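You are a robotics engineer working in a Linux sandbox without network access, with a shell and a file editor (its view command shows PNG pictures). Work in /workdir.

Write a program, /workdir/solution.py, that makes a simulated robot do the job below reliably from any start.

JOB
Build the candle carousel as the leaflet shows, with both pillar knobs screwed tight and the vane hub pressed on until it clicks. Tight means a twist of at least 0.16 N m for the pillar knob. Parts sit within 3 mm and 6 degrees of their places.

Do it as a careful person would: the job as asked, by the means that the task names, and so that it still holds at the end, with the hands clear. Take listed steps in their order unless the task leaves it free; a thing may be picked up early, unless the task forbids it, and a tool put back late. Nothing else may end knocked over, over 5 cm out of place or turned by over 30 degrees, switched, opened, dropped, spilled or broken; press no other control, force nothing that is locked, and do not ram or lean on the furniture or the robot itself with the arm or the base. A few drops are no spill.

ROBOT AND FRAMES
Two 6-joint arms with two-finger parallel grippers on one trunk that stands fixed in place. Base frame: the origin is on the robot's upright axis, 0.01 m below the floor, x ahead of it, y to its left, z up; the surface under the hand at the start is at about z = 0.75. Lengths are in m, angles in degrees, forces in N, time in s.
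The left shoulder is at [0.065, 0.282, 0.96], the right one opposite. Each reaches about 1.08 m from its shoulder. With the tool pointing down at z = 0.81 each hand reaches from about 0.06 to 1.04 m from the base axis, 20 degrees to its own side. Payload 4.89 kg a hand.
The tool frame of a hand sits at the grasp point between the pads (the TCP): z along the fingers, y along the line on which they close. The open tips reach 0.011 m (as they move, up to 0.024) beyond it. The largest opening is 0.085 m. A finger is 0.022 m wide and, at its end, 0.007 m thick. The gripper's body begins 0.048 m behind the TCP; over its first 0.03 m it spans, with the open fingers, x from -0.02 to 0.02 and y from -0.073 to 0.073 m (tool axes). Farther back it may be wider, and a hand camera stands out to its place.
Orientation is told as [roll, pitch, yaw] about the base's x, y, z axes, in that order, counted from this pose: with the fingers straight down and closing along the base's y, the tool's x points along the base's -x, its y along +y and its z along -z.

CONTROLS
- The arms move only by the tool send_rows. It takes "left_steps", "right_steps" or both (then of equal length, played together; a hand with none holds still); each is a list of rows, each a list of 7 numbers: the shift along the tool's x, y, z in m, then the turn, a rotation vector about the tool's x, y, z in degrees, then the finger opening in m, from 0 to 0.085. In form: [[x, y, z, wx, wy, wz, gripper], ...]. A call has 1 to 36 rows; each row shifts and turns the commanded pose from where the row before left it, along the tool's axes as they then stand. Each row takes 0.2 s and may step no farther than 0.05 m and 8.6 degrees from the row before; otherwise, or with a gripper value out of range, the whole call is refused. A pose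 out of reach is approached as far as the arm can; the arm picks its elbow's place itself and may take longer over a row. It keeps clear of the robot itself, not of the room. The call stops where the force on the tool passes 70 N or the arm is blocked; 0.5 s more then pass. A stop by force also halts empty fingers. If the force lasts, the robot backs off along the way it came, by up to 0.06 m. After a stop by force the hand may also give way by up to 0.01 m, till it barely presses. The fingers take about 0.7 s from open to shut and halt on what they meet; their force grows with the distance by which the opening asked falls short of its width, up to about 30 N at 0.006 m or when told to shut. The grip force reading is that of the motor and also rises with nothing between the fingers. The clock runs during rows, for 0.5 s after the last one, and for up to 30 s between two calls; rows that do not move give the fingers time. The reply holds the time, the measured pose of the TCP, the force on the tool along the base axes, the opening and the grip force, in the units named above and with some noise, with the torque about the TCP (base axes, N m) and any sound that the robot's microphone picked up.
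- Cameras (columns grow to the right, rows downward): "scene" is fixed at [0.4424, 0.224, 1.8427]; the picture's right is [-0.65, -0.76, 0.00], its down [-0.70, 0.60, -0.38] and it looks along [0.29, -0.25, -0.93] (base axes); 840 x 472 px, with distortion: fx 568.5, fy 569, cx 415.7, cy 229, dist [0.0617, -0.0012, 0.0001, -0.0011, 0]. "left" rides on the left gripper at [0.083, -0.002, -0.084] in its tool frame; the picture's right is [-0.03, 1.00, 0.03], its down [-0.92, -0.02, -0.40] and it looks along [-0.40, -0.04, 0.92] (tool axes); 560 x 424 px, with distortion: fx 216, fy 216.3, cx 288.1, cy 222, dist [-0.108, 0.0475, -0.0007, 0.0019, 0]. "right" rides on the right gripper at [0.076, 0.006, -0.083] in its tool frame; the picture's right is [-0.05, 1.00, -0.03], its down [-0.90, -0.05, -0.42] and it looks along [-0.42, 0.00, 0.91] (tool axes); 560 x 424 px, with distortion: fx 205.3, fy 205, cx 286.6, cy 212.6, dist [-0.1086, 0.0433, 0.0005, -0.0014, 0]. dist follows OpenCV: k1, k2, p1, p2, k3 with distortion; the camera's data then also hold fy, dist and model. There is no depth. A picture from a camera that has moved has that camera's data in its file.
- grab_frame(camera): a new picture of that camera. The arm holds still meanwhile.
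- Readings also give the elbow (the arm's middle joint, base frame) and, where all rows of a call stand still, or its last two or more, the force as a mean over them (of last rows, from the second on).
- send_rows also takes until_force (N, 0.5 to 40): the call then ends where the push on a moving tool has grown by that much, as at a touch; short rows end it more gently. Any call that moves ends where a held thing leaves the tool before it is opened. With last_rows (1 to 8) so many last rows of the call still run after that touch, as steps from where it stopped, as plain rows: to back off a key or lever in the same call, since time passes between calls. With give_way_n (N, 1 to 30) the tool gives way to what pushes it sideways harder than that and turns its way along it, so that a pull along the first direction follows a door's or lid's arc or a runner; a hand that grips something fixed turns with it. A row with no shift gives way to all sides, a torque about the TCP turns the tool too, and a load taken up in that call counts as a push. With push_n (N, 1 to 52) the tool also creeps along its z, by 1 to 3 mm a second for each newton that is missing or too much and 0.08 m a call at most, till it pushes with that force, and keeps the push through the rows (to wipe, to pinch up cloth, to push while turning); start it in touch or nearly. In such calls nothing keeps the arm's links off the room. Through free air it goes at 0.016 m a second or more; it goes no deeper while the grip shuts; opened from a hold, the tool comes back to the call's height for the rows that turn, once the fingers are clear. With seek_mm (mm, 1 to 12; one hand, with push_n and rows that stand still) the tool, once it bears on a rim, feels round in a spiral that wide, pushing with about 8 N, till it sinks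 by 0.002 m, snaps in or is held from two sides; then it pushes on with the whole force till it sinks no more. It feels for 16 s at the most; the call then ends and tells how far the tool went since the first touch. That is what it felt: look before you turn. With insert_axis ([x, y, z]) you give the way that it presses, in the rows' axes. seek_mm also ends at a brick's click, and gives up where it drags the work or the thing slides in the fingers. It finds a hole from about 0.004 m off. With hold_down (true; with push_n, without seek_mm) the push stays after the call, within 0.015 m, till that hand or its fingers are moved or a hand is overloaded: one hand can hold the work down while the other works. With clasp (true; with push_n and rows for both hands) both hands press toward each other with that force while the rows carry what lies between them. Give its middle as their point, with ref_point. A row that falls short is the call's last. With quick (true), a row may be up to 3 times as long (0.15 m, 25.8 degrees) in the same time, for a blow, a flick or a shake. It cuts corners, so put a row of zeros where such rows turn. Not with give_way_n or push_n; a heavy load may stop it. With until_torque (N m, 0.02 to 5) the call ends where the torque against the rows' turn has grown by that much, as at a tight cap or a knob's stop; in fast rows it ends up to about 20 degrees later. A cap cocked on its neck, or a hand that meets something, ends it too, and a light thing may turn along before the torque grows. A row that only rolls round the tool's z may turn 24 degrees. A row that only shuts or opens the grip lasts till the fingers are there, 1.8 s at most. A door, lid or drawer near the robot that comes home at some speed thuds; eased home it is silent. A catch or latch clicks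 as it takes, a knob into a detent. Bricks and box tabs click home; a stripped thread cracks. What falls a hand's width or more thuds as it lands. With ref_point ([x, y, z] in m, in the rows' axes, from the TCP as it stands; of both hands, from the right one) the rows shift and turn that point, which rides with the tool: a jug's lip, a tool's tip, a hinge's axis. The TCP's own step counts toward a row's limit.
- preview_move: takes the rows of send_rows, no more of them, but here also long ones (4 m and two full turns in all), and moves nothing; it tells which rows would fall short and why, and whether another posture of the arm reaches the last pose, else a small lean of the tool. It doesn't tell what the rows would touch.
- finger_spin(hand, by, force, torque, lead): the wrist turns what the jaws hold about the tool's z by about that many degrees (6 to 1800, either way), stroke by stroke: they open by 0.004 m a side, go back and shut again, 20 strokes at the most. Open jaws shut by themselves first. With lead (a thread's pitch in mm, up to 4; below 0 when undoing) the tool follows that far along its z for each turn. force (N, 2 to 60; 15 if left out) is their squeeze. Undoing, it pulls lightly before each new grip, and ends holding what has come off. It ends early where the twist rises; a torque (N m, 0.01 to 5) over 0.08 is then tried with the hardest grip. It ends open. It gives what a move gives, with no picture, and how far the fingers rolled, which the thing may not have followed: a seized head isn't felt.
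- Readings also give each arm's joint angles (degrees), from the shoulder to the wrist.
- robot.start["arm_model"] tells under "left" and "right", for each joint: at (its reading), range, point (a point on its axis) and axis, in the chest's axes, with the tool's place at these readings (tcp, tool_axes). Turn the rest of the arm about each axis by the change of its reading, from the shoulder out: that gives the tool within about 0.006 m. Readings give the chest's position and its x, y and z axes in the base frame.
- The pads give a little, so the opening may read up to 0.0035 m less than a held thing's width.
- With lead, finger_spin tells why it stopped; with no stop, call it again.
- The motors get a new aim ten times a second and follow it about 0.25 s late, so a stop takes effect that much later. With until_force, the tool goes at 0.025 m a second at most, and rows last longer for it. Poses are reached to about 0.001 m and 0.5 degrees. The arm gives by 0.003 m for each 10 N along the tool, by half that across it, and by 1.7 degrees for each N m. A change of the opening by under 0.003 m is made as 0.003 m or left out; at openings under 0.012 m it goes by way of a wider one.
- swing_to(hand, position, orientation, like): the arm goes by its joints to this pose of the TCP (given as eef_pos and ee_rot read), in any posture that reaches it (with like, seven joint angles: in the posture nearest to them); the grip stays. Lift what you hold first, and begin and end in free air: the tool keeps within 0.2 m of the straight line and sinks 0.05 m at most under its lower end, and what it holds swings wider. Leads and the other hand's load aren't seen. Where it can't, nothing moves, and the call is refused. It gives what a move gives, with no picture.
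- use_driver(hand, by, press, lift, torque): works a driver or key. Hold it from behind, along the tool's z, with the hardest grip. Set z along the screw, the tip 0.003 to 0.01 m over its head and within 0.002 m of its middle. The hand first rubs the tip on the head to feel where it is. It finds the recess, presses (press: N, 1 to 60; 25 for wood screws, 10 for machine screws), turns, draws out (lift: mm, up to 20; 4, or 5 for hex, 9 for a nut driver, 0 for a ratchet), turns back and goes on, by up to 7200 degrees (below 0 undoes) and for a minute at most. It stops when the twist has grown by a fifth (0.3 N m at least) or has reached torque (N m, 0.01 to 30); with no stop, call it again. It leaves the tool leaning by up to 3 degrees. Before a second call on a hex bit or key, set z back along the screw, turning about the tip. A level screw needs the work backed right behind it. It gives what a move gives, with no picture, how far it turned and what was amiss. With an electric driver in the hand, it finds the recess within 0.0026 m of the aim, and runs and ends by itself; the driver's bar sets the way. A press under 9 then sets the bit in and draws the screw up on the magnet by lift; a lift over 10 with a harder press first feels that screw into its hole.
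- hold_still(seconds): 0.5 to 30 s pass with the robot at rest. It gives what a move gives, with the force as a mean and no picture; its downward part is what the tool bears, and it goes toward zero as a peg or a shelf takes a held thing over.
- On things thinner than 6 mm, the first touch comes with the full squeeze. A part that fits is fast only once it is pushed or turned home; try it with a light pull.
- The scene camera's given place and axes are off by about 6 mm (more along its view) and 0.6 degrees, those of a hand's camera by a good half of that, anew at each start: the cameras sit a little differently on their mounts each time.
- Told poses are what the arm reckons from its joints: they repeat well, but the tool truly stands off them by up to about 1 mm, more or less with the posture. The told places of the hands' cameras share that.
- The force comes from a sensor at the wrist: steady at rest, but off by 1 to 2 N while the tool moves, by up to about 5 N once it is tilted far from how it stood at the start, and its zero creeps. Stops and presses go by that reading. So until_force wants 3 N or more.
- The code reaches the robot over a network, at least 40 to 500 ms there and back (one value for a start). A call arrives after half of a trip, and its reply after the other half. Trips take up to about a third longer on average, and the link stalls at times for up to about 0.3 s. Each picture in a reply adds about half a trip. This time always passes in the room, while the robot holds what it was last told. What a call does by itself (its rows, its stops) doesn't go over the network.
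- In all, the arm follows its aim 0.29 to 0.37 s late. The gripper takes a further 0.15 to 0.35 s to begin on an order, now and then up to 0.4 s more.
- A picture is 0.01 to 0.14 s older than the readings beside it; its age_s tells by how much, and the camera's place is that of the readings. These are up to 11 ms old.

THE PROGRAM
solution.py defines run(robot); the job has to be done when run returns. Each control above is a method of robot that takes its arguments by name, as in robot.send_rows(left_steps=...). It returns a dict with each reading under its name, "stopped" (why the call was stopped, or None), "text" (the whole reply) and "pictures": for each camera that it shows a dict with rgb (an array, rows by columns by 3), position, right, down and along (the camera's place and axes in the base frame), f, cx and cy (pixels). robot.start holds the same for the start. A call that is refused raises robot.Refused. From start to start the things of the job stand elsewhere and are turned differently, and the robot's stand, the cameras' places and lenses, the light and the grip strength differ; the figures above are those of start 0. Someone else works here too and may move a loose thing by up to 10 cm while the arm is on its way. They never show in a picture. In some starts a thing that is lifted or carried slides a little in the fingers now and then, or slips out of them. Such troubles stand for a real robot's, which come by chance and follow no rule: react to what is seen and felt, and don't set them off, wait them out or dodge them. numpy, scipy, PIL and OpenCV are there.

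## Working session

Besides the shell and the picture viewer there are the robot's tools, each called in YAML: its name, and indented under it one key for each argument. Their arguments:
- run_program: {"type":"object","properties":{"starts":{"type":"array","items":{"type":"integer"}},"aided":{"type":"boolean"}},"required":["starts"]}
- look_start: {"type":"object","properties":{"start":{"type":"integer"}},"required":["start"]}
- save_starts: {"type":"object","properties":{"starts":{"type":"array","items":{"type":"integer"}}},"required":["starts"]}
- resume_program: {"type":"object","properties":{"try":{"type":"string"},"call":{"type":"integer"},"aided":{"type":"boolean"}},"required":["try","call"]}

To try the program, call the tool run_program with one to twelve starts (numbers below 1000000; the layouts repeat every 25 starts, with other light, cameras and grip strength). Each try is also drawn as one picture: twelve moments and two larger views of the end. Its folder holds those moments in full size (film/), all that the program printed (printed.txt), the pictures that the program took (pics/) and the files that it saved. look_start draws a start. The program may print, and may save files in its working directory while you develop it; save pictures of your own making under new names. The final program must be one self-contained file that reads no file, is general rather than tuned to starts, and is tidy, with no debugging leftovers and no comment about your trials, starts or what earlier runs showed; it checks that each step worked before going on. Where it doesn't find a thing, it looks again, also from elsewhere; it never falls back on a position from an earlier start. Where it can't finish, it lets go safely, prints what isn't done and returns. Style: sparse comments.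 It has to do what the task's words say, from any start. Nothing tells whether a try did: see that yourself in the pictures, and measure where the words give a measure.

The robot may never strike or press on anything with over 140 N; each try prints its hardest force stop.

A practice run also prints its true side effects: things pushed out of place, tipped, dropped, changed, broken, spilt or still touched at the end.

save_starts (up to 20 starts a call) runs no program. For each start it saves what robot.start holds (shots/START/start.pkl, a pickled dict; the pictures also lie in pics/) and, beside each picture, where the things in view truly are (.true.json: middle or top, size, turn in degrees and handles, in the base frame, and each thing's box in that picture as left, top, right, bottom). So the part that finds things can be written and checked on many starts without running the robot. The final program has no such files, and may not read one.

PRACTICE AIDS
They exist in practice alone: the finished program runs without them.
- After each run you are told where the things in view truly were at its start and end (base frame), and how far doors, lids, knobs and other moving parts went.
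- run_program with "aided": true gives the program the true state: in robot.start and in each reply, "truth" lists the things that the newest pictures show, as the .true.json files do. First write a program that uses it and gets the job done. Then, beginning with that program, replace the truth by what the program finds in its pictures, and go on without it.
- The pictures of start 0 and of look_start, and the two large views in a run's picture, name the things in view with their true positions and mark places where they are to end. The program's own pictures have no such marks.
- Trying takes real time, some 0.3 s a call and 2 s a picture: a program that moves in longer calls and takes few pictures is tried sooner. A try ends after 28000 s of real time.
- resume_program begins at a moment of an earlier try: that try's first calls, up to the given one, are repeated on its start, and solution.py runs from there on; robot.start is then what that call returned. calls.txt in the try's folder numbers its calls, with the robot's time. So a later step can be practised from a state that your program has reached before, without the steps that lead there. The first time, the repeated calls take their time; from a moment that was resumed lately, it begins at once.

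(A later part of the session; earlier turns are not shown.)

```bash
cd /workdir && cat src/01_geom.py src/02_shapes.py src/03_parts.py src/04_vision.py
```

```text
"""Builds the candle carousel with two arms.

The parts are found by fitting their shapes to edges in the hand cameras'
pictures. Each is measured again in the fingers, set in place by touch, and
checked by sight before the next step of the leaflet begins.
"""
import collections
import contextlib
import functools
import heapq
import itertools
import math
import re

import cv2
import numpy as np
from scipy.spatial import ConvexHull, cKDTree
from scipy.spatial.distance import cdist
from scipy.spatial.transform import Rotation

cv2.setNumThreads(1)

MM = 0.001
DEG = math.pi / 180
X, Y, Z = np.eye(3)
norm = np.linalg.norm


class Trouble(Exception):
    """A step did not work."""


class Unfinished(Exception):
    """The job can't be finished."""


# ---------------------------------------------------------------- geometry

def frame(place=(0, 0, 0), turn=(0, 0, 0)):
    pose = np.eye(4)
    pose[:3, :3] = cv2.Rodrigues(np.asarray(turn, float))[0]
    pose[:3, 3] = place
    return pose


def inverse(pose):
    back = np.eye(4)
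    back[:3, :3] = pose[:3, :3].T
    back[:3, 3] = -pose[:3, 3] @ pose[:3, :3]
    return back


def apply(pose, points):
    return np.asarray(points, float) @ pose[:3, :3].T + pose[:3, 3]


def shifted(pose, by):
    moved = pose.copy()
    moved[:3, 3] += by
    return moved


def turned(pose, turn, about):
    return frame(about, turn) @ frame(-np.asarray(about)) @ pose


def turn_of(pose):
    return Rotation.from_matrix(pose[:3, :3]).as_rotvec()


def unit(v):
    return v / (norm(v, axis=-1, keepdims=True) + 1e-12)


def swing(a, b):
    """The shortest turn that takes direction a to direction b."""
    axis = np.cross(a, b)
    return unit(axis) * math.atan2(norm(axis), a @ b)


def heading(v):
    return math.atan2(v[1], v[0])


def polar(radius, angle, z=0.0):
    return np.array([radius * math.cos(angle), radius * math.sin(angle), z])


def wrap(angle, period=2 * math.pi):
    return (angle + period / 2) % period - period / 2


def lean(pose):
    return math.acos(np.clip(pose[2, 2], -1, 1))


def spread(a, b, spacing):
    count = max(1, round(norm(b - a) / spacing))
    return a + np.outer((np.arange(count) + 0.5) / count, b - a)


# ------------------------------------------------------------------ shapes
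# Shapes are written in millimetres.

def ring(radius, z, at=(0, 0, 0), sides=24):
    return np.array([polar(radius, 2 * math.pi * k / sides, z) for k in range(sides)]) + at


def lathe(*profile, at=(0, 0, 0), sides=24):
    return np.vstack([ring(r, z, at, sides) for r, z in profile])


def block(xs, ys, zs):
    return np.array(list(itertools.product(xs, ys, zs)), float)


def square(half, at, angle=0.0):
    return apply(frame(at, Z * (angle + 45 * DEG)), ring(half * math.sqrt(2), 0, sides=4))


def thin(points, spacing):
    return np.unique(np.floor(points / spacing), axis=0, return_index=True)[1]


class Shape:
    """Convex pieces, each with a colour; the outlines of holes in their tops; and low walls on them."""

    def __init__(self, pieces, holes=(), walls=(), spacing=1.5 * MM):
        self.pieces, self.painted, edges, skin = [], [], [], []
        random = np.random.default_rng(0)
        for colour, corners in pieces:
            hull = ConvexHull(corners * MM)
            points, normals = hull.points, hull.equations[:, :3]
            middle = (points.min(0) + points.max(0)) / 2
            planes = np.unique(hull.equations.round(6), axis=0)
            self.pieces.append((planes, middle, norm(points - middle, axis=1).max()))
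            self.painted.append((colour, points))
            for i, k in itertools.product(range(len(normals)), range(3)):
                j = hull.neighbors[i, k]
                if i < j and normals[i] @ normals[j] < 0.9999:
                    a, b = points[np.delete(hull.simplices[i], k)]
                    sharp = normals[i] @ normals[j] < 0.5
                    edges += [[*p, *unit(b - a), *normals[i], *normals[j], sharp]
                              for p in spread(a, b, spacing)]
            triangles = points[hull.simplices]
            areas = norm(np.cross(triangles[:, 1] - triangles[:, 0], triangles[:, 2] - triangles[:, 0]), axis=1)
            chosen = random.choice(len(areas), round(hull.area / spacing ** 2), p=areas / areas.sum())
            dots = (triangles[chosen] * random.dirichlet((1, 1, 1), len(chosen))[..., None]).sum(1)
            skin.append(np.column_stack([dots, normals[chosen], np.full(len(chosen), colour)]))
        for outline in holes:
            for a, b in zip(outline * MM, np.roll(outline, 1, 0) * MM):
                edges += [[*p, *unit(b - a), *Z, *Z, 1] for p in spread(a, b, spacing * 0.7)]
        for outline, height in walls:
            for a, b in zip(outline * MM, np.roll(outline, -1, 0) * MM):
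                face = np.cross(unit(b - a), Z)
                edges += [[*p + Z * z, *unit(b - a), *shown, *shown, 1]
                          for p in spread(a, b, spacing) for z, shown in ((0, face), (height * MM, -face))]
        edges = np.array(edges)
        seams = cKDTree(edges[:, :3]).query(edges[:, :3], 2)[0][:, 1] < 1e-7
        edges = edges[~seams]
        self.points, self.tangents = edges[:, 0:3], edges[:, 3:6]
        self.faces, self.sharp = (edges[:, 6:9], edges[:, 9:12]), edges[:, 12] > 0
        self.middle = (self.points.min(0) + self.points.max(0)) / 2
        self.radius = norm(self.points - self.middle, axis=1).max()
        skin = random.permutation(np.vstack(skin))
        skin = skin[thin(skin[:, :3], 3 * MM)]
        skin = random.permutation(skin[~self.contains(skin[:, :3] + 0.2 * MM * skin[:, 3:6])])
        self.skin, self.normals, self.colours = skin[:, :3], skin[:, 3:6], skin[:, 6].astype(int)
        cloud = np.vstack([self.points[self.sharp], self.skin])
        self.cloud = cloud[thin(cloud, min(8 * MM, 3 * MM + self.radius / 40))]

    def contains(self, points, margin=0.0):
        inside = np.zeros(len(points), bool)
        for planes, middle, radius in self.pieces:
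            near = np.flatnonzero(norm(points - middle, axis=1) < radius + margin)
            inside[near] |= (points[near] @ planes[:, :3].T + planes[:, 3] < margin).all(1)
        return inside

    def lit(self, pose):
        """Indices of coloured skin points, mostly of those that face the light above."""
        upward = self.normals @ pose[2, :3] + 0.05 > (np.arange(len(self.skin)) * 0.618034) % 1
        chosen = np.flatnonzero(upward & (self.colours <= BROWN))[:400]
        return chosen[~self.hides(pose[2, :3] * 50, self.skin[chosen] + 2 * MM * self.normals[chosen], 0)]

    def outline(self, eye, spacing):
        """Indices of the edge points that show from the eye."""
        view = eye - self.points
        a, b = ((face * view).sum(1) > 0 for face in self.faces)
        chosen = np.flatnonzero((a != b) | (a & self.sharp))
        if spacing > 1.5 * MM:
            chosen = chosen[(chosen * 0.618034) % 1 < 1.5 * MM / spacing]
        return chosen[~self.hides(eye, self.points[chosen], -0.15 * MM)]

    def hides(self, eye, points, margin):
        hidden = np.zeros(len(points), bool)
        rays = unit(points - eye)
        for planes, middle, radius in self.pieces:
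            to = middle - eye
            near = np.flatnonzero(~hidden & (to @ to - (rays @ to) ** 2 < (radius + 2 * margin) ** 2))
            if len(near):
                start = planes[:, :3] @ eye + planes[:, 3] - margin
                end = points[near] @ planes[:, :3].T + planes[:, 3] - margin
                cut = start / (start - end + 1e-15)
                enters = np.where(start > 0, np.where(end < 0, cut, 2), 0).max(1)
                leaves = np.where((start <= 0) & (end > 0), cut, 1).min(1)
                hidden[near] = enters < leaves
        return hidden


WOOD, WHITE, RED, GREEN, BROWN, BLACK, BRASS, STEEL = range(8)
CUPS = [polar(75, (45 + 90 * k) * DEG, 22) for k in range(4)]
RODS = [polar(74, 180 * k * DEG) for k in range(2)]
PEGS = [polar(27, 120 * k * DEG, 29) for k in range(3)]
BLADE = np.vstack([block([x], (-half, half), (-0.4, 0.4))
                   for x, half in ((34, 7.2), (86.6, 21.1), (91.4, 18.8), (97.7, 4.5))])
PILLAR_END = [(11.8, 0), (11.8, 7.3), (8.8, 10.6)], [(8.8, 10.6), (10.9, 14), (9, 18)]
SHAPES = {
    "base": Shape(
        [(WOOD, lathe((105, 17), (105, 19.5), (103.2, 22), sides=72)), (BRASS, lathe((9, 22), (9, 40)))]
        + [(BRASS, lathe((3, 22), (3, 154.5), (2, 156), at=rod, sides=12)) for rod in RODS],
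        [ring(4, 40)], [(wall, 5.5) for cup in CUPS for wall in (ring(23.1, 0, cup), ring(19.9, 0, cup)[::-1])]),
    "tealight": Shape([(WHITE, lathe((19, 0), (19, 16), sides=36))]),
    "turntable": Shape(
        [(WHITE, lathe((42, 23), (42, 29), sides=48)), (RED, lathe((6.4, 29), (6.9, 80), (6.6, 104))),
         (STEEL, lathe((2.8, 104), (2.8, 152), (1, 158), sides=12)),
         (BRASS, lathe((1.5, 0), (3, 3), (3, 23), sides=12))]
        + [(BRASS, lathe((2.3, 0), (2.3, 8), (1.5, 10.3), at=peg, sides=12)) for peg in PEGS]),
    "tree": Shape(
        [(BROWN, lathe((10.3, 0), (10.3, 17))), (GREEN, lathe((12.4, 17), (6.9, 30.7))),
         (GREEN, lathe((10.4, 30.7), (4.7, 44))), (GREEN, lathe((7.4, 44), (0.5, 60)))]),
    "snowman": Shape(
        [(BROWN, lathe((10.3, 0), (10.3, 17))),
         (WHITE, lathe((9.3, 17), (11.3, 20), (12.1, 25), (10.3, 31), (4.8, 37))),
         (WHITE, lathe((5, 37), (8.6, 40.5), (9, 45), (6.8, 49.5), (5, 50.2))),
         (BLACK, lathe((8.9, 50.2), (8.9, 51.7))), (BLACK, lathe((5.4, 51.7), (5.4, 60)))]),
    "pillar": Shape(
        [(BROWN, lathe(*[(r, abs(end - z)) for r, z in profile])) for end in (0, 112) for profile in PILLAR_END]
        + [(BROWN, lathe((9, 18), (9.7, 56), (9, 94)))], [ring(4.4, 112, sides=12)]),
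    "crossbar": Shape(
        [(WOOD, block((-88.2, 88.2), (-12.2, 12.2), (0, 12)))],
        [ring(3.3, 12, at, 12) for at in RODS + [(0, 0, 0)]]),
    "knob": Shape([(RED, lathe((8.8, 0), (12.6, 5.5), (12.7, 11), (11.5, 16), (8.6, 19.5), (3.5, 22)))]),
    "hub": Shape(
        [(RED, lathe((29.2, 0), (29.2, 14.7), sides=36)), (BRASS, lathe((7, 14.7), (7, 32.7), (3, 39)))],
        [square(3.95, polar(20, 60 * k * DEG, 14.7), 60 * k * DEG) for k in range(6)]),
    "vane": Shape(
        [(WOOD, block((-5.2, 34), (-5.9, 5.9), (0, 11.8))),
         (WOOD, np.vstack([square(half, Z * z) for half, z in ((3.9, 0), (3.9, -9.3), (2.7, -11.3))])),
         (WOOD, apply(frame(Z * 6, X * 30.5 * DEG), BLADE))]),
    "rack": Shape([(WOOD, block((-24, 24), (-100, 100), (0, 20)))],
                  [square(4.1, (-10, y, 20)) for y in (-72, 0, 72)]),
    "stand": Shape([(WOOD, block((-44.4, 44.4), (-99.2, 99.2), (0, 11.5)))]),
    "leaflet": Shape([(WHITE, apply(frame(turn=Y * 30 * DEG), block((0, 1), (-210, 210), (1, 297))))],
                     spacing=4 * MM),
}
STAND_PEGS = block([0], (-78, -50, -29, 29, 50, 78), (20, 27, 34)) * MM
SHAPES["stand"].cloud = np.vstack([SHAPES["stand"].cloud, STAND_PEGS])


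def tip_reach(opening):
    return math.sqrt(0.0575 ** 2 - (opening / 2 - 0.0057) ** 2) - 0.0337


def hand_boxes(opening, lens):
    """The hand as boxes (pose, half size) in its tool frame; the fingertips come first."""
    tip, half = tip_reach(opening), opening / 2

    def link(a, b, width, thickness):
        a, b = np.array(a, float), np.array(b, float)
        return frame((a + b) / 2, swing(Z, unit(b - a))), np.array([width, thickness, norm(b - a)]) / 2

    boxes = [link((0, s * (half + 0.0037), tip - 0.0375), (0, s * (half + 0.0037), tip), 0.022, 0.0074)
             for s in (1, -1)]
    for s in (1, -1):
        knuckle = (0, s * 0.062, -0.070 - 0.24 * opening)
        boxes += [link((0, s * (half + 0.010), tip - 0.048), (0, s * (half + 0.010), tip - 0.006), 0.017, 0.007),
                  link((0, s * (half + 0.018), tip - 0.060), (0, s * (half + 0.018), tip - 0.039), 0.028, 0.036),
                  link((0, s * 0.0132, -0.078), (0, s * (half + 0.0085), tip - 0.039), 0.039, 0.014),
                  link(knuckle, (0, s * (half + 0.028), tip - 0.046), 0.028, 0.014)]
    camera = lens @ frame((0, 0, -0.012))
    return boxes + [link((0, 0, -0.110), (0, 0, -0.049), 0.040, 0.086),
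                    link((-0.047, 0, -0.126), (-0.047, 0, -0.082), 0.024, 0.038),
                    link((0.036, 0, -0.126), camera[:3, 3], 0.012, 0.024),
                    (camera, np.array([0.015, 0.018, 0.014]))]


class Hand:
    """The hand at one opening."""

    def __init__(self, opening, lens):
        boxes = hand_boxes(opening, lens)
        self.axes = np.hstack([pose[:3, :3] for pose, _ in boxes])
        self.middles = np.hstack([pose[:3, 3] @ pose[:3, :3] for pose, _ in boxes])
        self.halves = np.hstack([half for _, half in boxes])
        self.corners = np.array([apply(pose, block(*zip(-half, half))) for pose, half in boxes])

    def shape(self):
        return Shape([(BLACK, corners / MM) for corners in self.corners[:12]], spacing=1.0)

    def gaps(self, points):
        outside = abs(self.axes.T @ points.T - self.middles[:, None]) - self.halves[:, None]
        return outside.reshape(len(self.corners), 3, len(points)).max(1).min(1, initial=0.025)
# ------------------------------------------------------------------ vision

class Thing:
    """A part. Its pose rides with its parent: the hand or the part that bears it."""

    def __init__(self, kind, pose):
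        self.kind, self.shape = kind, SHAPES[kind]
        self.parent, self.local = None, pose
        self.rating, self.lost, self.strayed = 0.0, False, np.zeros(3)
        self.alarms = self.fumbles = self.rejections = 0
        self.sunk = {"turntable": 30, "pillar": 32, "base": 5, "rack": 2}.get(kind, 18) * MM

    @property
    def pose(self):
        return self.parent.pose @ self.local if self.parent else self.local

    @pose.setter
    def pose(self, pose):
        self.local = inverse(self.parent.pose) @ pose if self.parent else pose

    def attach(self, parent):
        pose = self.pose
        self.parent = parent
        self.pose = pose

    def rides(self, other):
        return isinstance(self.parent, Thing) and (self.parent is other or self.parent.rides(other))

    @property
    def place(self):
        return self.pose[:3, 3]

    @property
    def middle(self):
        return apply(self.pose, self.shape.middle)


class View:
    """A picture with its camera. `mount.fix` corrects the camera's told pose."""

    MIX = np.float32([[0.30, 0.55, 0.15], [0.9, -0.9, 0.0], [0.3, 0.3, -0.6]])

    def __init__(self, picture, mount, blockers=(), balls=np.zeros((0, 4))):
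        self.rgb, self.mount, self.blockers, self.balls = picture["rgb"], mount, list(blockers), balls
        self.told = frame(picture["position"])
        self.told[:3, :3] = np.column_stack([picture[k] for k in ("right", "down", "along")])
        self.focal = np.array([picture["f"], picture.get("fy", picture["f"])])
        self.centre = np.array([picture["cx"], picture["cy"]])
        self.dist = np.array(picture.get("dist", np.zeros(5)), float)
        self.size = np.array(self.rgb.shape[1::-1])
        self.image = cv2.GaussianBlur(np.float32(self.rgb) @ self.MIX.T, (0, 0), 0.5)

    @property
    def pose(self):
        return self.told @ self.mount.fix

    @property
    def eye(self):
        return self.pose[:3, 3]

    def project(self, points):
        q = apply(inverse(self.pose), points)
        depth = np.maximum(q[..., 2], np.hypot(q[..., 0], q[..., 1]) / 4 + 1e-9)
        x, y = q[..., 0] / depth, q[..., 1] / depth
        k1, k2, p1, p2, k3 = self.dist
        rr = np.minimum(x * x + y * y, 5.0)
        scale = 1 + rr * (k1 + rr * (k2 + rr * k3))
        return np.stack([x * scale + 2 * p1 * x * y + p2 * (rr + 2 * x * x),
                         y * scale + 2 * p2 * x * y + p1 * (rr + 2 * y * y)], -1) * self.focal + self.centre

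    def rays(self, pixels):
        flat = (np.reshape(pixels, (-1, 1, 2)) - self.centre) / self.focal
        flat = cv2.undistortPointsIter(flat, np.eye(3), self.dist, None, None, (3, 30, 1e-7))[:, 0]
        return unit(np.column_stack([flat, np.ones(len(flat))]) @ self.pose[:3, :3].T)

    def at_height(self, pixels, z):
        rays = self.rays(pixels)
        return self.eye + rays * ((z - self.eye[2]) / np.minimum(rays[:, 2:], -1e-3))

    def contains(self, pixels, border=6):
        return ((pixels > border) & (pixels < self.size - border)).all(-1)

    def unblocked(self, points, others=()):
        solids = self.blockers + [(t.shape, t.pose) for t in others]
        return self.contains(self.project(points)) & in_sight(self.eye, points, solids, self.balls)

    def open_field(self):
        grid = np.stack(np.meshgrid(*(np.arange(3.5, n, 8) for n in self.size)), -1)
        free = self.unblocked(self.eye + 0.3 * self.rays(grid)).reshape(grid.shape[:2])
        return cv2.resize(cv2.erode(np.float32(free), None), tuple(self.size))

    def colours(self, pixels=None):
        """How much these pixels, or all, look like wood, white, red, green and brown."""
        rgb = cv2.blur(self.rgb, (3, 3)) if pixels is None else sample(self.rgb, pixels[None])
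        r, g, b = cv2.split((np.float32(rgb) + 2) / np.float32(self.mount.white))
        table = np.float32(self.mount.table / self.mount.white)
        red, yellow = np.log(r / g), np.log(g / b)
        light = ramp(g, table[1] + 0.08, table[1] + 0.20)
        return cv2.merge([
            light * np.maximum(ramp(red + yellow, 0.16, 0.28), 0.8 * np.float32(rgb[..., 0] > 248))
            * ramp(red, 0.40, 0.30),
            light * ramp(red + yellow, 0.30, 0.18),
            ramp(red, 0.55, 0.78) * ramp(r, 0.2, 0.3),
            ramp(red, -0.1, -0.3) * ramp(yellow, 0.0, 0.18),
            ramp(red, 0.22, 0.32) * ramp(red, 0.78, 0.62) * ramp(yellow, 0.1, 0.22) * ramp(r / table[0], 1.0, 1.4)])


def in_sight(eye, points, solids, balls):
    rays, to = unit(points - eye), balls[:, :3] - eye
    along = np.clip(rays @ to.T, 0, norm(points - eye, axis=-1, keepdims=True))
    free = ((to * to).sum(1) - 2 * along * (rays @ to.T) + along ** 2 > balls[:, 3] ** 2).all(-1)
    for shape, pose in solids:
        to = apply(pose, shape.middle) - eye
        near = free & (to @ to - (rays @ to) ** 2 < (shape.radius + 3 * MM) ** 2)
        if near.any():
            back = inverse(pose)
            free[near] = ~shape.hides(apply(back, eye), apply(back, points[near]), 1.2 * MM)
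    return free


def ramp(values, zero, one):
    return np.minimum(np.maximum((values - float(zero)) / float(one - zero), 0), 1)


def sample(image, pixels):
    return cv2.remap(image, np.float32(pixels), None, cv2.INTER_LINEAR, borderMode=cv2.BORDER_REPLICATE)


class Outline:
    """The edge points of a thing that one view should show, and the edges found near them."""

    def __init__(self, thing, view, others):
        self.thing, self.view = thing, view
        eye = apply(inverse(thing.pose), view.eye)
        chosen = thing.shape.outline(eye, 1.5 * norm(eye - thing.shape.middle) / view.focal[0])
        others = [t for t in others if t is not thing]
        chosen = chosen[view.unblocked(apply(thing.pose, thing.shape.points[chosen]), others)]
        self.points, self.tangents = thing.shape.points[chosen], thing.shape.tangents[chosen]

    def pixels(self):
        return self.view.project(apply(self.thing.pose, self.points))

    def search(self, reach):
        pixels = self.pixels()
        along = unit(self.view.project(apply(self.thing.pose, self.points + 0.1 * MM * self.tangents)) - pixels)
        self.normals = along[:, ::-1] * (1, -1)
        steps = np.arange(-reach - 1, reach + 1.01, 0.5)
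        line = pixels[:, None] + steps[:, None] * self.normals[:, None]
        colours = sum(sample(self.view.image, line + side * along[:, None]) for side in (-0.7, 0.7)) / 2
        slope = norm(colours[:, 2:] - colours[:, :-2], axis=2)
        before, here, after, steps = slope[:, :-2], slope[:, 1:-1], slope[:, 2:], steps[2:-2]
        peaks = np.where((here >= before) & (here > after), here, 0)
        best = np.arange(len(pixels)), (peaks * np.exp(-(steps / reach) ** 2)).argmax(1)
        bend = np.minimum(before[best] - 2 * here[best] + after[best], -1e-6)
        offset = steps[best[1]] + np.clip(0.25 * (before[best] - after[best]) / bend, -0.25, 0.25)
        self.found = pixels + offset[:, None] * self.normals
        self.strength = np.clip((peaks[best] - 2.0) / 8.0, 0, 1)
        self.contrast = (colours[:, 3:-1, 0] - colours[:, 1:-3, 0])[best] / 60

    def misses(self):
        return ((self.pixels() - self.found) * self.normals).sum(1)


def solve(pairs, update, sigmas, others=(), reaches=(6, 4, 3, 2, 2), focus=None):
    """Fits the numbers that `update` applies, near zero by `sigmas`, to the edges of (thing, view) pairs."""
    sigmas = np.asarray(sigmas, float)
    x = np.zeros(len(sigmas))
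    update(x)
    for reach in reaches:
        outlines = [o for o in (Outline(t, v, others) for t, v in pairs) if len(o.points) > 3]
        if not outlines:
            break
        for outline in outlines:
            outline.search(reach)

        def misses(at):
            update(at * sigmas)
            return np.concatenate([o.misses() for o in outlines])

        miss = misses(x)
        slopes = np.column_stack([(misses(x + 0.01 * e) - miss) / 0.01 for e in np.eye(len(x))])
        strength = np.concatenate([o.strength for o in outlines])
        if focus is not None:
            points = np.vstack([apply(o.thing.pose, o.points) for o in outlines])
            strength = strength * 2 / (1 + (cdist(points, focus).min(1) / 0.05) ** 2)
        # Bright things look larger than they are, by an amount of each camera's own.
        glare = [np.concatenate([0.4 * o.contrast * (o.view.mount is mount) for o in outlines])
                 for mount in {o.view.mount for o in outlines}]
        slopes, known = np.column_stack([slopes, *glare]), np.pad(x, (0, len(glare)))
        step = np.zeros(len(known))
        for scale in (1.0, 0.5, 0.3, 0.2, 0.2):
            weighted = slopes.T * (strength / (1 + ((miss + slopes @ step) / (scale * reach)) ** 2))
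            step = -np.linalg.solve(weighted @ slopes + np.eye(len(known)), weighted @ miss + known)
        x += step[:len(x)]
        update(x * sigmas)
    return x * sigmas


def refine(thing, views, sigmas, others=(), axes=None, **options):
    """Moves a thing onto its edges: by three shifts along `axes` and three turns about them."""
    axes = frame(thing.middle) if axes is None else axes
    local = inverse(axes) @ thing.pose
    free = np.flatnonzero(sigmas)

    def update(x):
        change = np.zeros(6)
        change[free] = x
        thing.pose = axes @ frame(change[:3], change[3:]) @ local

    solve([(thing, v) for v in views], update, np.array(sigmas)[free], others, **options)
    return agreement(thing, views, others)


def agreement(thing, views, others=()):
    """The share of a thing's visible outline that lies on edges."""
    scores = []
    for view in views:
        outline = Outline(thing, view, others)
        if len(outline.points) > 3:
            slack = 0.7 + 0.3 * MM * view.focal[0] / norm(view.eye - thing.middle)
            outline.search(2)
            scores += list(outline.strength * np.exp(-(outline.misses() / slack) ** 2))
    return sum(scores) / (len(scores) + 5)
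```

```bash
cd /workdir && cat src/05_find.py src/06_arm.py
```

```text
# ----------------------------------------------------------------- finding

def balance(mount, views, height):
    """Learns how this camera shows white and the table."""
    pixels = np.vstack([v.rgb[::4, ::4].reshape(-1, 3) for v in views]).astype(float)
    pixels = pixels[pixels.max(1) < 250]
    mount.white = pixels[pixels.min(1) >= np.percentile(pixels.min(1), 97)].mean(0)
    spots = block(np.arange(0.68, 0.95, 0.01), np.arange(-0.35, 0.35, 0.01), [height])
    mount.table = np.median(np.vstack([
        sample(v.rgb, v.project(spots)[None])[0, v.unblocked(spots)] for v in views]), 0)


class Chart:
    """The colours that several views agree on, in level layers. Known things count for little."""

    CELL, LAYER = 3 * MM, 5 * MM

    def __init__(self, views, low, high, known=()):
        self.low = np.array(low[:2])
        self.size = np.ceil((np.array(high[:2]) - self.low) / self.CELL / 6).astype(int) * 6
        self.layers, self.maps = {}, []
        for view in views:
            colours = list(cv2.split(view.colours()))
            for thing in known:
                for colour, corners in thing.shape.painted:
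                    corners = apply(thing.pose, corners)
                    if colour <= BROWN and (unit(corners - view.eye) @ view.pose[:3, 2]).min() > 0.2:
                        outline = cv2.convexHull(view.project(corners).round().astype(np.int32))
                        cap = cv2.fillConvexPoly(np.ones_like(colours[0]), outline, 0.35)
                        cv2.polylines(cap, [outline], True, 0.35, 2)
                        for like in (WOOD, WHITE) if colour == WHITE else [colour]:
                            colours[like] = np.minimum(colours[like], cap)
            self.maps.append((view, [c * view.open_field for c in colours] + [view.open_field]))

    def layer(self, z, colour):
        key = round(z / self.LAYER), colour
        if key not in self.layers:
            xs, ys = (a + np.arange(2.5, n, 6) * self.CELL for a, n in zip(self.low, self.size))
            total = np.zeros((2, *self.size), np.float32)
            for view, images in self.maps:
                rows, columns = (np.flatnonzero(abs(a - b) < 0.5) for a, b in zip((xs, ys), view.eye))
                if len(rows) and len(columns):
                    grid = np.dstack(np.meshgrid(xs[rows], ys[columns], key[0] * self.LAYER, indexing="ij"))
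                    pixels, weights = (cv2.resize(np.float32(a), None, fx=6, fy=6)
                                       for a in (view.project(grid), norm(grid - view.eye, axis=2) ** -3))
                    window = total[:, 6 * rows[0]:6 * rows[-1] + 6, 6 * columns[0]:6 * columns[-1] + 6]
                    window[0] += sample(images[colour], pixels) * weights
                    window[1] += sample(images[-1], pixels) * weights
            self.layers[key] = total[0] / (total[1] + 6)
        return self.layers[key]

    def score(self, shape, pose):
        points = apply(pose, shape.skin[:40])
        cells = np.clip((points[:, :2] - self.low) / self.CELL, 0, self.size - 1).round().astype(int)
        return np.mean([self.layer(z, colour)[row, column]
                        for (row, column), z, colour in zip(cells, points[:, 2], shape.colours)])

    def proposals(self, shape, rest, period, count):
        """(score, pose) of the best places and turns for a shape that lies as in the pose `rest`."""
        skin = apply(rest, shape.skin)
        random = np.random.default_rng(0)
        chosen = shape.lit(rest)
        chosen = chosen[skin[chosen, 2] < skin[:, 2].min() + 0.115]
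        skin, colours = skin[chosen], shape.colours[chosen]
        sources = np.arange(1500) % len(skin)
        halo = skin[sources] + unit(random.normal(size=(1500, 3)) * (1, 1, 0)) * 10 * MM
        back = inverse(rest)
        outside = np.flatnonzero(~shape.hides(apply(back, Z * 50), apply(back, halo - Z * 0.3), 4 * MM))[:40]
        probes = [probe for k, j in enumerate(outside) for probe in (
            (skin[k % len(skin)], colours[k % len(skin)], 1), (halo[j], colours[sources[j]], -1))]
        anchor = norm(skin - skin.mean(0), axis=1).argmin()
        cells = np.argwhere(self.layer(skin[anchor, 2], colours[anchor]) > 0.25)
        turns = np.linspace(0, period, max(1, round(period * min(shape.radius, 0.1) / (8 * MM))), endpoint=False)
        which = np.tile(np.arange(len(turns)), len(cells))
        rows, columns = np.repeat(cells, len(turns), 0).T
        scores = np.zeros(len(which), np.float32)
        for k, (point, colour, sign) in enumerate(probes):
            step = complex(*(point - skin[anchor])[:2]) * np.exp(1j * turns) / self.CELL
            scores += sign * self.layer(point[2], colour)[
                np.clip(rows + step.real.round().astype(int)[which], 0, self.size[0] - 1),
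                np.clip(columns + step.imag.round().astype(int)[which], 0, self.size[1] - 1)]
            if k % 8 == 7 and len(scores) > 9000:
                keep = np.argpartition(-scores, len(scores) // 3)[:len(scores) // 3]
                rows, columns, which, scores = rows[keep], columns[keep], which[keep], scores[keep]
        found = []
        while len(found) < count and len(scores) and scores.max() > 0.1 * len(outside):
            best = scores.argmax()
            place = self.low + np.array([rows[best], columns[best]]) * self.CELL
            pose = frame((*place, 0), Z * turns[which[best]]) @ shifted(rest, skin[anchor] * (-1, -1, 0))
            found.append((scores[best] / len(outside), pose))
            close = np.hypot(rows - rows[best], columns - columns[best]) * self.CELL < 8 * MM + shape.radius / 4
            scores[close & (abs(wrap(turns - turns[which[best]])) < 30 * DEG)[which]] = 0
        return found


def best_views(thing, views, count):
    """The nearest views that show a thing, from differing sides."""
    points = apply(thing.pose, thing.shape.skin[:16])
    worth = np.array([v.unblocked(points).mean() ** 2 / norm(v.eye - thing.middle) ** 2 for v in views])
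    sides = unit(np.array([v.eye - thing.middle for v in views]))
    chosen = []
    while len(chosen) < count and worth.max() > 0:
        chosen.append(worth.argmax())
        worth *= np.minimum(1, norm(sides - sides[chosen[-1]], axis=1) / 0.6)
    return [views[k] for k in chosen]


def sweep(thing, views, changes, others=()):
    """Gives a thing that change of pose, in its own axes, with which its edges agree best."""
    poses, scores = [thing.pose @ change for change in changes], []
    for thing.pose in poses:
        scores.append(agreement(thing, views, others))
    thing.pose = poses[np.argmax(scores)]


def spins(period, step):
    return [frame(turn=Z * angle * DEG) for angle in np.arange(-period / 2, period / 2, step)]


def slides(reach):
    return [frame(Y * y * MM) for y in range(-reach, reach + 1, 3)]


def likeness(thing, views, others=()):
    """The share of a thing's visible skin that has its colour."""
    shape, pose, scores = thing.shape, thing.pose, []
    chosen = shape.lit(pose)[:120]
    points, normals = apply(pose, shape.skin[chosen]), shape.normals[chosen] @ pose[:3, :3].T
    for view in views:
        seen = (normals * unit(view.eye - points)).sum(1) > 0.3
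        seen &= view.unblocked(points, [t for t in others if t is not thing])
        if seen.any():
            scores += list(view.colours(view.project(points))[0, seen, shape.colours[chosen][seen]])
    return sum(scores) / (len(scores) + 1)


def rating(thing, views, others=()):
    return agreement(thing, views, others) * min(1, 0.3 + likeness(thing, views, others))


def resting(kind, roll=0, pitch=0):
    pose = frame(turn=Y * pitch * DEG) @ frame(turn=X * roll * DEG)
    return shifted(pose, -Z * apply(pose, SHAPES[kind].points)[:, 2].min())


def freedom(across=0, up=0, tilt=0, turn=0):
    return np.array([across * MM, across * MM, up * MM, tilt * DEG, tilt * DEG, turn * DEG])


KIT = {"base": 1, "leaflet": 1, "turntable": 1, "pillar": 2, "rack": 2, "stand": 1, "crossbar": 1,
       "tealight": 4, "hub": 1, "knob": 2, "tree": 2, "snowman": 1, "vane": 6}
PERIOD = {"leaflet": 360, "stand": 180, "rack": 180, "crossbar": 180, "vane": 360}
SWEEPS = {"base": spins(180, 2.5), "turntable": spins(120, 5), "hub": spins(60, 7.5),
          "leaflet": slides(120), "rack": slides(24), "stand": slides(24)}
TOPS = {"base": 22 * MM, "stand": 12 * MM, "rack": 20 * MM}
LYING = {"vane": [resting("vane", -35.5, 8.5), resting("vane", -75, -5.5)], "turntable": [resting("turntable", 0, 30)]}
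FALLEN = {"vane": [(roll, 0) for roll in range(0, 360, 30)], "tree": [(0, 87), (0, 105)],
          "snowman": [(0, 86), (0, 97)], "pillar": [(0, 90)], "turntable": [(0, 30), (0, 108)],
          "hub": [(0, 90), (0, 137)], "knob": [(0, 90), (0, 180)], "tealight": [(0, 90)], "crossbar": [(90, 0)]}
TALL = "turntable", "pillar"
SURE = {"vane": 0.62, "leaflet": 0.6}
COARSE, FINE = (8, 6, 4, 3, 2, 2), (3, 2, 2)
TABLE = (0.42, -0.9), (1.25, 0.85)


class Scene:
    """The table's height and the things on it."""

    def __init__(self, height=0.745, things=()):
        self.height, self.things = height, list(things)

    def all(self, kind):
        return [t for t in self.things if t.kind == kind]

    def ground(self, place):
        tops = [TOPS[t.kind] for t in self.things if t.kind in TOPS and t.shape.contains(
            apply(inverse(t.pose), [[*place[:2], self.height + TOPS[t.kind] - 2 * MM]]))[0]]
        return self.height + max(tops, default=0)

    def clashes(self, thing, others):
        points = apply(thing.pose, thing.shape.skin[:100] - 0.5 * MM * thing.shape.normals[:100])
        return any(t.shape.contains(apply(inverse(t.pose), points), 4 * MM * (t.kind == thing.kind)).mean() > 0.25
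                   for t in others if norm(t.middle - thing.middle) < t.shape.radius + thing.shape.radius)

    def guesses(self, kind, chart, count, fallen):
        rests = [resting(kind, *angles) for angles in FALLEN.get(kind, [])] if fallen else [np.eye(4)]
        on_top = kind not in TOPS and kind != "leaflet" and (fallen or kind != "vane")
        found = []
        if kind == "vane" and not fallen:
            rests = LYING[kind][:1]
            for rack, y, turn in itertools.product(self.all("rack"), (-72, 0, 72), range(0, 360, 90)):
                pose = rack.pose @ frame(np.array([-10, y, 20.5]) * MM, Z * turn * DEG) @ frame(turn=Y * 3 * DEG)
                found.append((chart.score(SHAPES[kind], pose) - 0.1, Thing(kind, pose)))
        for rest, rise in itertools.product(rests, (0, 12 * MM, 21 * MM) if on_top else [0]):
            period = 360 if fallen else PERIOD.get(kind, 0)
            rest = shifted(rest, Z * (self.height + rise))
            for score, pose in chart.proposals(SHAPES[kind], rest, period * DEG, count):
                thing = Thing(kind, pose)
                borne = abs(self.ground(thing.middle) - self.height - rise) < 4 * MM
                if kind == "leaflet" and pose[0, 0] < 0.3:
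                    continue
                if borne or not on_top or kind in ("vane", *TALL):
                    found.append((score, thing))
        return [thing for _, thing in sorted(found, key=lambda f: -f[0])]

    def judge(self, thing, views, fallen):
        """Fits a guess to the pictures and rates it."""
        views = best_views(thing, views, 4)
        tilt = 20 if fallen else 8 * (thing.kind == "vane")
        turn = 8 * (fallen or thing.kind in PERIOD)
        up = 6 if tilt or thing.kind in TALL else 0.3
        if thing.kind in SWEEPS:
            refine(thing, views, freedom(5, up, tilt, turn), self.things, reaches=(8, 5, 3))
            sweep(thing, views[:3], SWEEPS[thing.kind], self.things)
            turn = 8
        refine(thing, views, freedom(5, up, tilt, turn), self.things, reaches=COARSE)
        if thing.kind in TALL and not fallen:
            rise = TOPS["stand"] * (thing.place[2] > self.height + TOPS["stand"] / 2)
            thing.pose = shifted(thing.pose, Z * (self.height + rise - thing.place[2]))
            refine(thing, views, freedom(3, 0, 0, turn), self.things, reaches=(3, 2))
        if thing.kind == "rack":
            sweep(thing, views, spins(360, 180))
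        if thing.kind == "vane":
            sweep(thing, views, [np.eye(4), frame(Z * 11.8 * MM, X * math.pi)], self.things)
        thing.rating = rating(thing, views, self.things)
        return thing.rating

    def search(self, kind, count, views, region=TABLE, hints=()):
        """Up to `count` things of a kind that are not yet in the scene."""
        rated, found, sure = [], [], []
        for fallen in (False, True):
            chart = Chart(views, *region, self.things + sure)
            poses = [*hints] + [guess.pose for guess in found + self.guesses(kind, chart, count + 7, fallen)[:24]]
            poses += [shifted(pose, polar(7 * MM, k * math.pi / 2)) for pose in poses[:count + 2] for k in range(4)]
            for thing in (Thing(kind, pose) for pose in poses):
                if not self.clashes(thing, sure) and self.judge(thing, views, fallen) > 0.7 * SURE.get(kind, 0.48):
                    rated.append(thing)
                    found = []
                    for t in sorted(rated, key=lambda t: -t.rating):
                        if len(found) < count and not self.clashes(t, found + self.things):
                            found.append(t)
                    sure = [t for t in found if t.rating > SURE.get(kind, 0.48)]
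                    if len(sure) == count:
                        return sure
        return found

    def calibrate(self, views, reaches, doubt=0.01):
        """Fits the cameras' mounts, the table's height and the places of the level things together."""
        things = [t for t in self.things if t.kind in ("base", "tealight", "rack", "crossbar", "hub")
                  and lean(t.pose) < DEG]
        mounts = list(dict.fromkeys(v.mount for v in views))
        fixes, poses, height = [m.fix for m in mounts], [t.pose for t in things], self.height

        def update(x):
            self.height = height + x[12]
            for mount, fix, change in zip(mounts, fixes, x[:12].reshape(2, 6)):
                mount.fix = fix @ frame(change[:3], change[3:])
            for thing, pose, (dx, dy, turn) in zip(things, poses, x[13:].reshape(-1, 3)):
                thing.pose = shifted(pose @ frame(turn=Z * turn), (dx, dy, x[12]))

        pairs = [(t, v) for t in things for v in views if norm(v.eye - t.middle) < 0.5]
        solve(pairs, update, [*freedom(4, 6, 0.5, 0.5)] * 2 + [doubt] + [0.005, 0.005, 0.03] * len(things),
              self.things, reaches)

    def survey(self, views):
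        for mount in {v.mount for v in views}:
            balance(mount, [v for v in views if v.mount is mount], self.height)
        chart = Chart(views, *TABLE)
        self.things = []
        for kind in ("tealight", "rack", "crossbar"):
            for thing in self.guesses(kind, chart, KIT[kind], False):
                if not self.clashes(thing, self.things):
                    self.things.append(thing)
        self.calibrate(views, (9, 7, 5, 3, 2))
        self.things = []
        self.complete(views)
        self.calibrate(views, (2, 2))

    def complete(self, views):
        for kind, count in KIT.items():
            if len(self.all(kind)) < count:
                self.things += self.search(kind, count - len(self.all(kind)), views)


# -------------------------------------------------------------------- arms

DOWN = frame(turn=Y * math.pi)
SHOULDER = np.array([0.06, -0.42, 0.96])
UPPER, FORE, OFFSET, WRIST, HAND = 0.425, 0.392, 0.134, 0.1, 0.242
LIMITS = np.radians([[-80, -60, 14, -50, 20, -168], [80, 100, 150, 250, 142, 168]])
WIDE = 0.085
ARM_BALLS = 32


def tool_pose(place, yaw=0.0, tilt=0.0, roll=0.0):
    """Fingers down, then tilted forward (away from the camera) and turned about the vertical."""
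    return frame(place, Z * yaw) @ frame(turn=-Y * tilt) @ frame(turn=X * roll) @ DOWN


def between(a, b, share):
    turn = turn_of(b @ inverse(a)) * share
    return shifted(turned(a, turn, a[:3, 3]), (b[:3, 3] - a[:3, 3]) * share)


def gap(a, b):
    return norm(a[:3, 3] - b[:3, 3]), norm(turn_of(b @ inverse(a)))


def line(a, b, step, turn=7 * DEG):
    distance, angle = gap(a, b)
    count = max(1, math.ceil(distance / step), math.ceil(angle / turn))
    return [between(a, b, (k + 1) / count) for k in range(count)]


class Arm:
    """One arm: its kinematics (the left mirrors the right), its readings and the pose it was last told."""

    def __init__(self, robot, side):
        self.robot, self.side = robot, side
        self.mirror = np.array([1, 1 if side == "right" else -1, 1])
        self.root = SHOULDER * self.mirror
        self.rest = tool_pose(np.array([0.55, -0.45, 1.05]) * self.mirror)
        self.clicks, self.misses, self.grasp, self.hold = 0, 0, None, None
        self.read(robot.start)
        self.aim, self.grip, self.held = self.pose, min(self.opening, WIDE), None
        self.fix = np.eye(4)
        self.bracket = inverse(self.pose) @ View(self.picture(), self).told
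        self.hands = {}

    @property
    def lens(self):
        return self.bracket @ self.fix

    @property
    def gripping(self):
        return self.opening > max(2.5 * MM, self.grip + MM)

    def hand(self, opening):
        key = round(opening / MM)
        if key not in self.hands:
            self.hands[key] = Hand(key * MM, self.bracket)
        return self.hands[key]

    def read(self, reply):
        roll, pitch, yaw = np.radians(reply[self.side + "_ee_rot"])
        self.pose = tool_pose(reply[self.side + "_eef_pos"], yaw, -pitch, roll)
        self.force = np.array(reply[self.side + "_wrist_force"])
        self.opening, self.stopped = reply[self.side + "_opening"], reply["stopped"]
        self.clicks += bool(re.search("heard:.*(snap|click)", reply["text"]))

    def picture(self):
        return self.robot.grab_frame(camera=self.side)["pictures"][self.side]

    def joints(self, pose, strict=True):
        """The six joint angles for a tool pose, or None where it is out of reach."""
        x, _, z, place = pose[:3].T * self.mirror
        wx, wy, wz = place - SHOULDER - HAND * z
        if strict and math.hypot(wx, wy) < 0.3:
            return None
        pan = math.atan2(wy, wx) - math.asin(OFFSET / math.hypot(wx, wy))
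        c, s = math.cos(pan), math.sin(pan)
        out, across = c * z[0] + s * z[1], c * z[1] - s * z[0]
        slope = math.atan2(out, -z[2])
        u, v = c * wx + s * wy - WRIST * math.cos(slope), wz - WRIST * math.sin(slope)
        cosine = min(1, (u * u + v * v - UPPER ** 2 - FORE ** 2) / (2 * UPPER * FORE))
        elbow = math.acos(cosine)
        lift = math.atan2(u, v) - math.atan2(FORE * math.sin(elbow), UPPER + FORE * cosine)
        link = np.array([c * math.cos(slope), s * math.cos(slope), math.sin(slope)])
        roll = math.atan2(link @ (pose[:3, 1] * self.mirror) * self.mirror[1], -link @ x)
        angles = np.array([pan, lift, elbow, lift + elbow + slope, math.acos(np.clip(across, -1, 1)), roll])
        return angles if not strict or ((angles > LIMITS[0]) & (angles < LIMITS[1])).all() else None

    def forward(self, angles):
        """The tool pose at these joint angles, and the links as balls (x, y, z, radius)."""
        pan, lift, elbow, pitch, bend, roll = angles
        out, side = polar(1, pan), polar(1, pan + math.pi / 2)
        slope = pitch - lift - elbow
        link = math.cos(slope) * out + math.sin(slope) * Z
        under = math.sin(slope) * out - math.cos(slope) * Z
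        knee = SHOULDER + UPPER * (math.sin(lift) * out + math.cos(lift) * Z)
        end = knee + FORE * (math.sin(lift + elbow) * out + math.cos(lift + elbow) * Z)
        cross = end + OFFSET * side
        wrist = cross + WRIST * link
        z = math.cos(bend) * side + math.sin(bend) * under
        flank = math.sin(bend) * side - math.cos(bend) * under
        x = math.sin(roll) * flank - math.cos(roll) * link
        y = math.cos(roll) * flank + math.sin(roll) * link
        pose = np.eye(4)
        pose[:3] = (np.array([x, y * self.mirror[1], z, wrist + HAND * z]) * self.mirror).T
        limbs = ((SHOULDER + OFFSET * side, knee + OFFSET * side, 0.065, 6), (knee, knee + 0.15 * side, 0.07, 3),
                 (knee, end, 0.05, 8), (end - 0.025 * side, cross, 0.05, 5),
                 (cross - 0.03 * link, wrist, 0.05, 4), (wrist - 0.03 * z, wrist + 0.09 * z, 0.048, 5))
        starts, ends, radii, counts = zip(*limbs)
        shares = np.array([[k / (count - 1)] for count in counts for k in range(count)])
        centres = np.repeat(starts, counts, 0) * (1 - shares) + np.repeat(ends, counts, 0) * shares
        return pose, np.column_stack([centres * self.mirror, np.repeat(radii, counts)])

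    def body(self, pose):
        """Balls round the links, the camera, the hand and what it holds."""
        parts = [(self.lens[:3, 3], 0.035), (-Z * 0.08, 0.08), (-Z * 0.015, 0.03 + self.opening / 2)]
        if self.held:
            parts.append((apply(self.held.local, self.held.shape.middle), self.held.shape.radius))
        links = self.forward(self.joints(pose, strict=False))[1]
        return np.vstack([links] + [[*apply(pose, centre), radius] for centre, radius in parts])

    def effort(self, pose):
        turns = self.joints(pose, strict=False) - self.joints(self.aim, strict=False)
        return 0.2 * math.sqrt(abs(turns) @ (3, 2, 1, 1, 1, 1))

    def glide(self, start, end, step=0.04, turn=8.3 * DEG):
        """Poses on the way that is straight in the joints' angles."""
        a, b = self.joints(start, strict=False), self.joints(end, strict=False)
        count = len(line(start, end, step, turn))
        while True:
            poses = [self.forward(a + (b - a) * k / count)[0] for k in range(1, count)] + [end]
            excess = np.max([np.divide(gap(p, q), (step, turn)) for p, q in zip([start] + poses, poses)])
            if excess <= 1:
                return poses
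            count = math.ceil(count * excess)

    def follow(self, poses, **options):
        """Sends one row for each pose. Returns whether the arm went through without a stop."""
        for first in range(0, len(poses), 36):
            chunk = [self.aim] + poses[first:first + 36]
            steps = [inverse(a) @ b for a, b in zip(chunk, chunk[1:])]
            rows = [[*step[:3, 3].tolist(), *np.degrees(turn_of(step)).tolist(), float(self.grip)] for step in steps]
            self.read(self.robot.send_rows(**{self.side + "_steps": rows}, **options))
            self.aim = chunk[-1]
            if set(options) - {"until_force"} or self.stopped and "on the row's line" not in self.stopped:
                self.aim = self.pose
            elif self.stopped:
                way = chunk[-1][:3, 3] - chunk[0][:3, 3]
                share = (self.pose[:3, 3] - chunk[0][:3, 3]) @ way / (way @ way + 1e-9)
                self.aim = between(chunk[0], chunk[-1], np.clip(share, 0, 1))
            if self.held and not self.gripping:
                thing = self.let_go()
                thing.lost = True
                raise Trouble(f"the {thing.kind} slipped out of the fingers")
            if self.stopped:
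                return False
        return True

    def move(self, pose, step=0.02, **options):
        return self.follow(line(self.aim, pose, step), **options)

    def shift(self, by, step=0.02, **options):
        return self.move(shifted(self.aim, by), step, **options)

        self.grip = min(opening, WIDE)
        if not self.follow([self.aim] * 2):
            self.follow([self.aim] * 4)

    def settle(self):
        """The pads centre what they hold: it can only slide and turn between them."""
        pad = frame(self.grasp.pad)
        slide = inverse(pad) @ self.held.local @ self.hold @ pad
        self.held.local = pad @ frame(slide[:3, 3] * (1, 0, 1), turn_of(slide) * Y) @ inverse(self.hold @ pad)

    def pads(self):
        """Axes between the pads, with z the way in which a held thing would sag."""
        return frame(self.grasp.pad, Y * math.atan2(-self.pose[2, 0], -self.pose[2, 2]))

    def seek(self):
        self.follow([self.aim] * 2, push_n=8, seek_mm=3, insert_axis=(-self.aim[2, :3]).tolist())

    def spin(self, **order):
        self.read(self.robot.finger_spin(hand=self.side, **order))
        self.aim = self.pose

    def let_go(self):
        thing, self.held = self.held, None
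        thing.attach(None)
        return thing

    def trim(self, point, place):
        """Brings a point of the tool to a place. Turning about the wrist is finer than shifting."""
        for _ in range(3):
            miss = place - apply(self.pose, point)
            if norm(miss * (1, 1, 0.4)) < 0.38 * MM:
                break
            wrist = apply(self.aim, -Z * HAND)
            lever = apply(self.aim, point) - wrist
            turn, share = np.cross(lever, miss) / (lever @ lever), lever @ miss / (lever @ lever)
            self.move(shifted(turned(self.aim, turn, wrist), share * lever))
```

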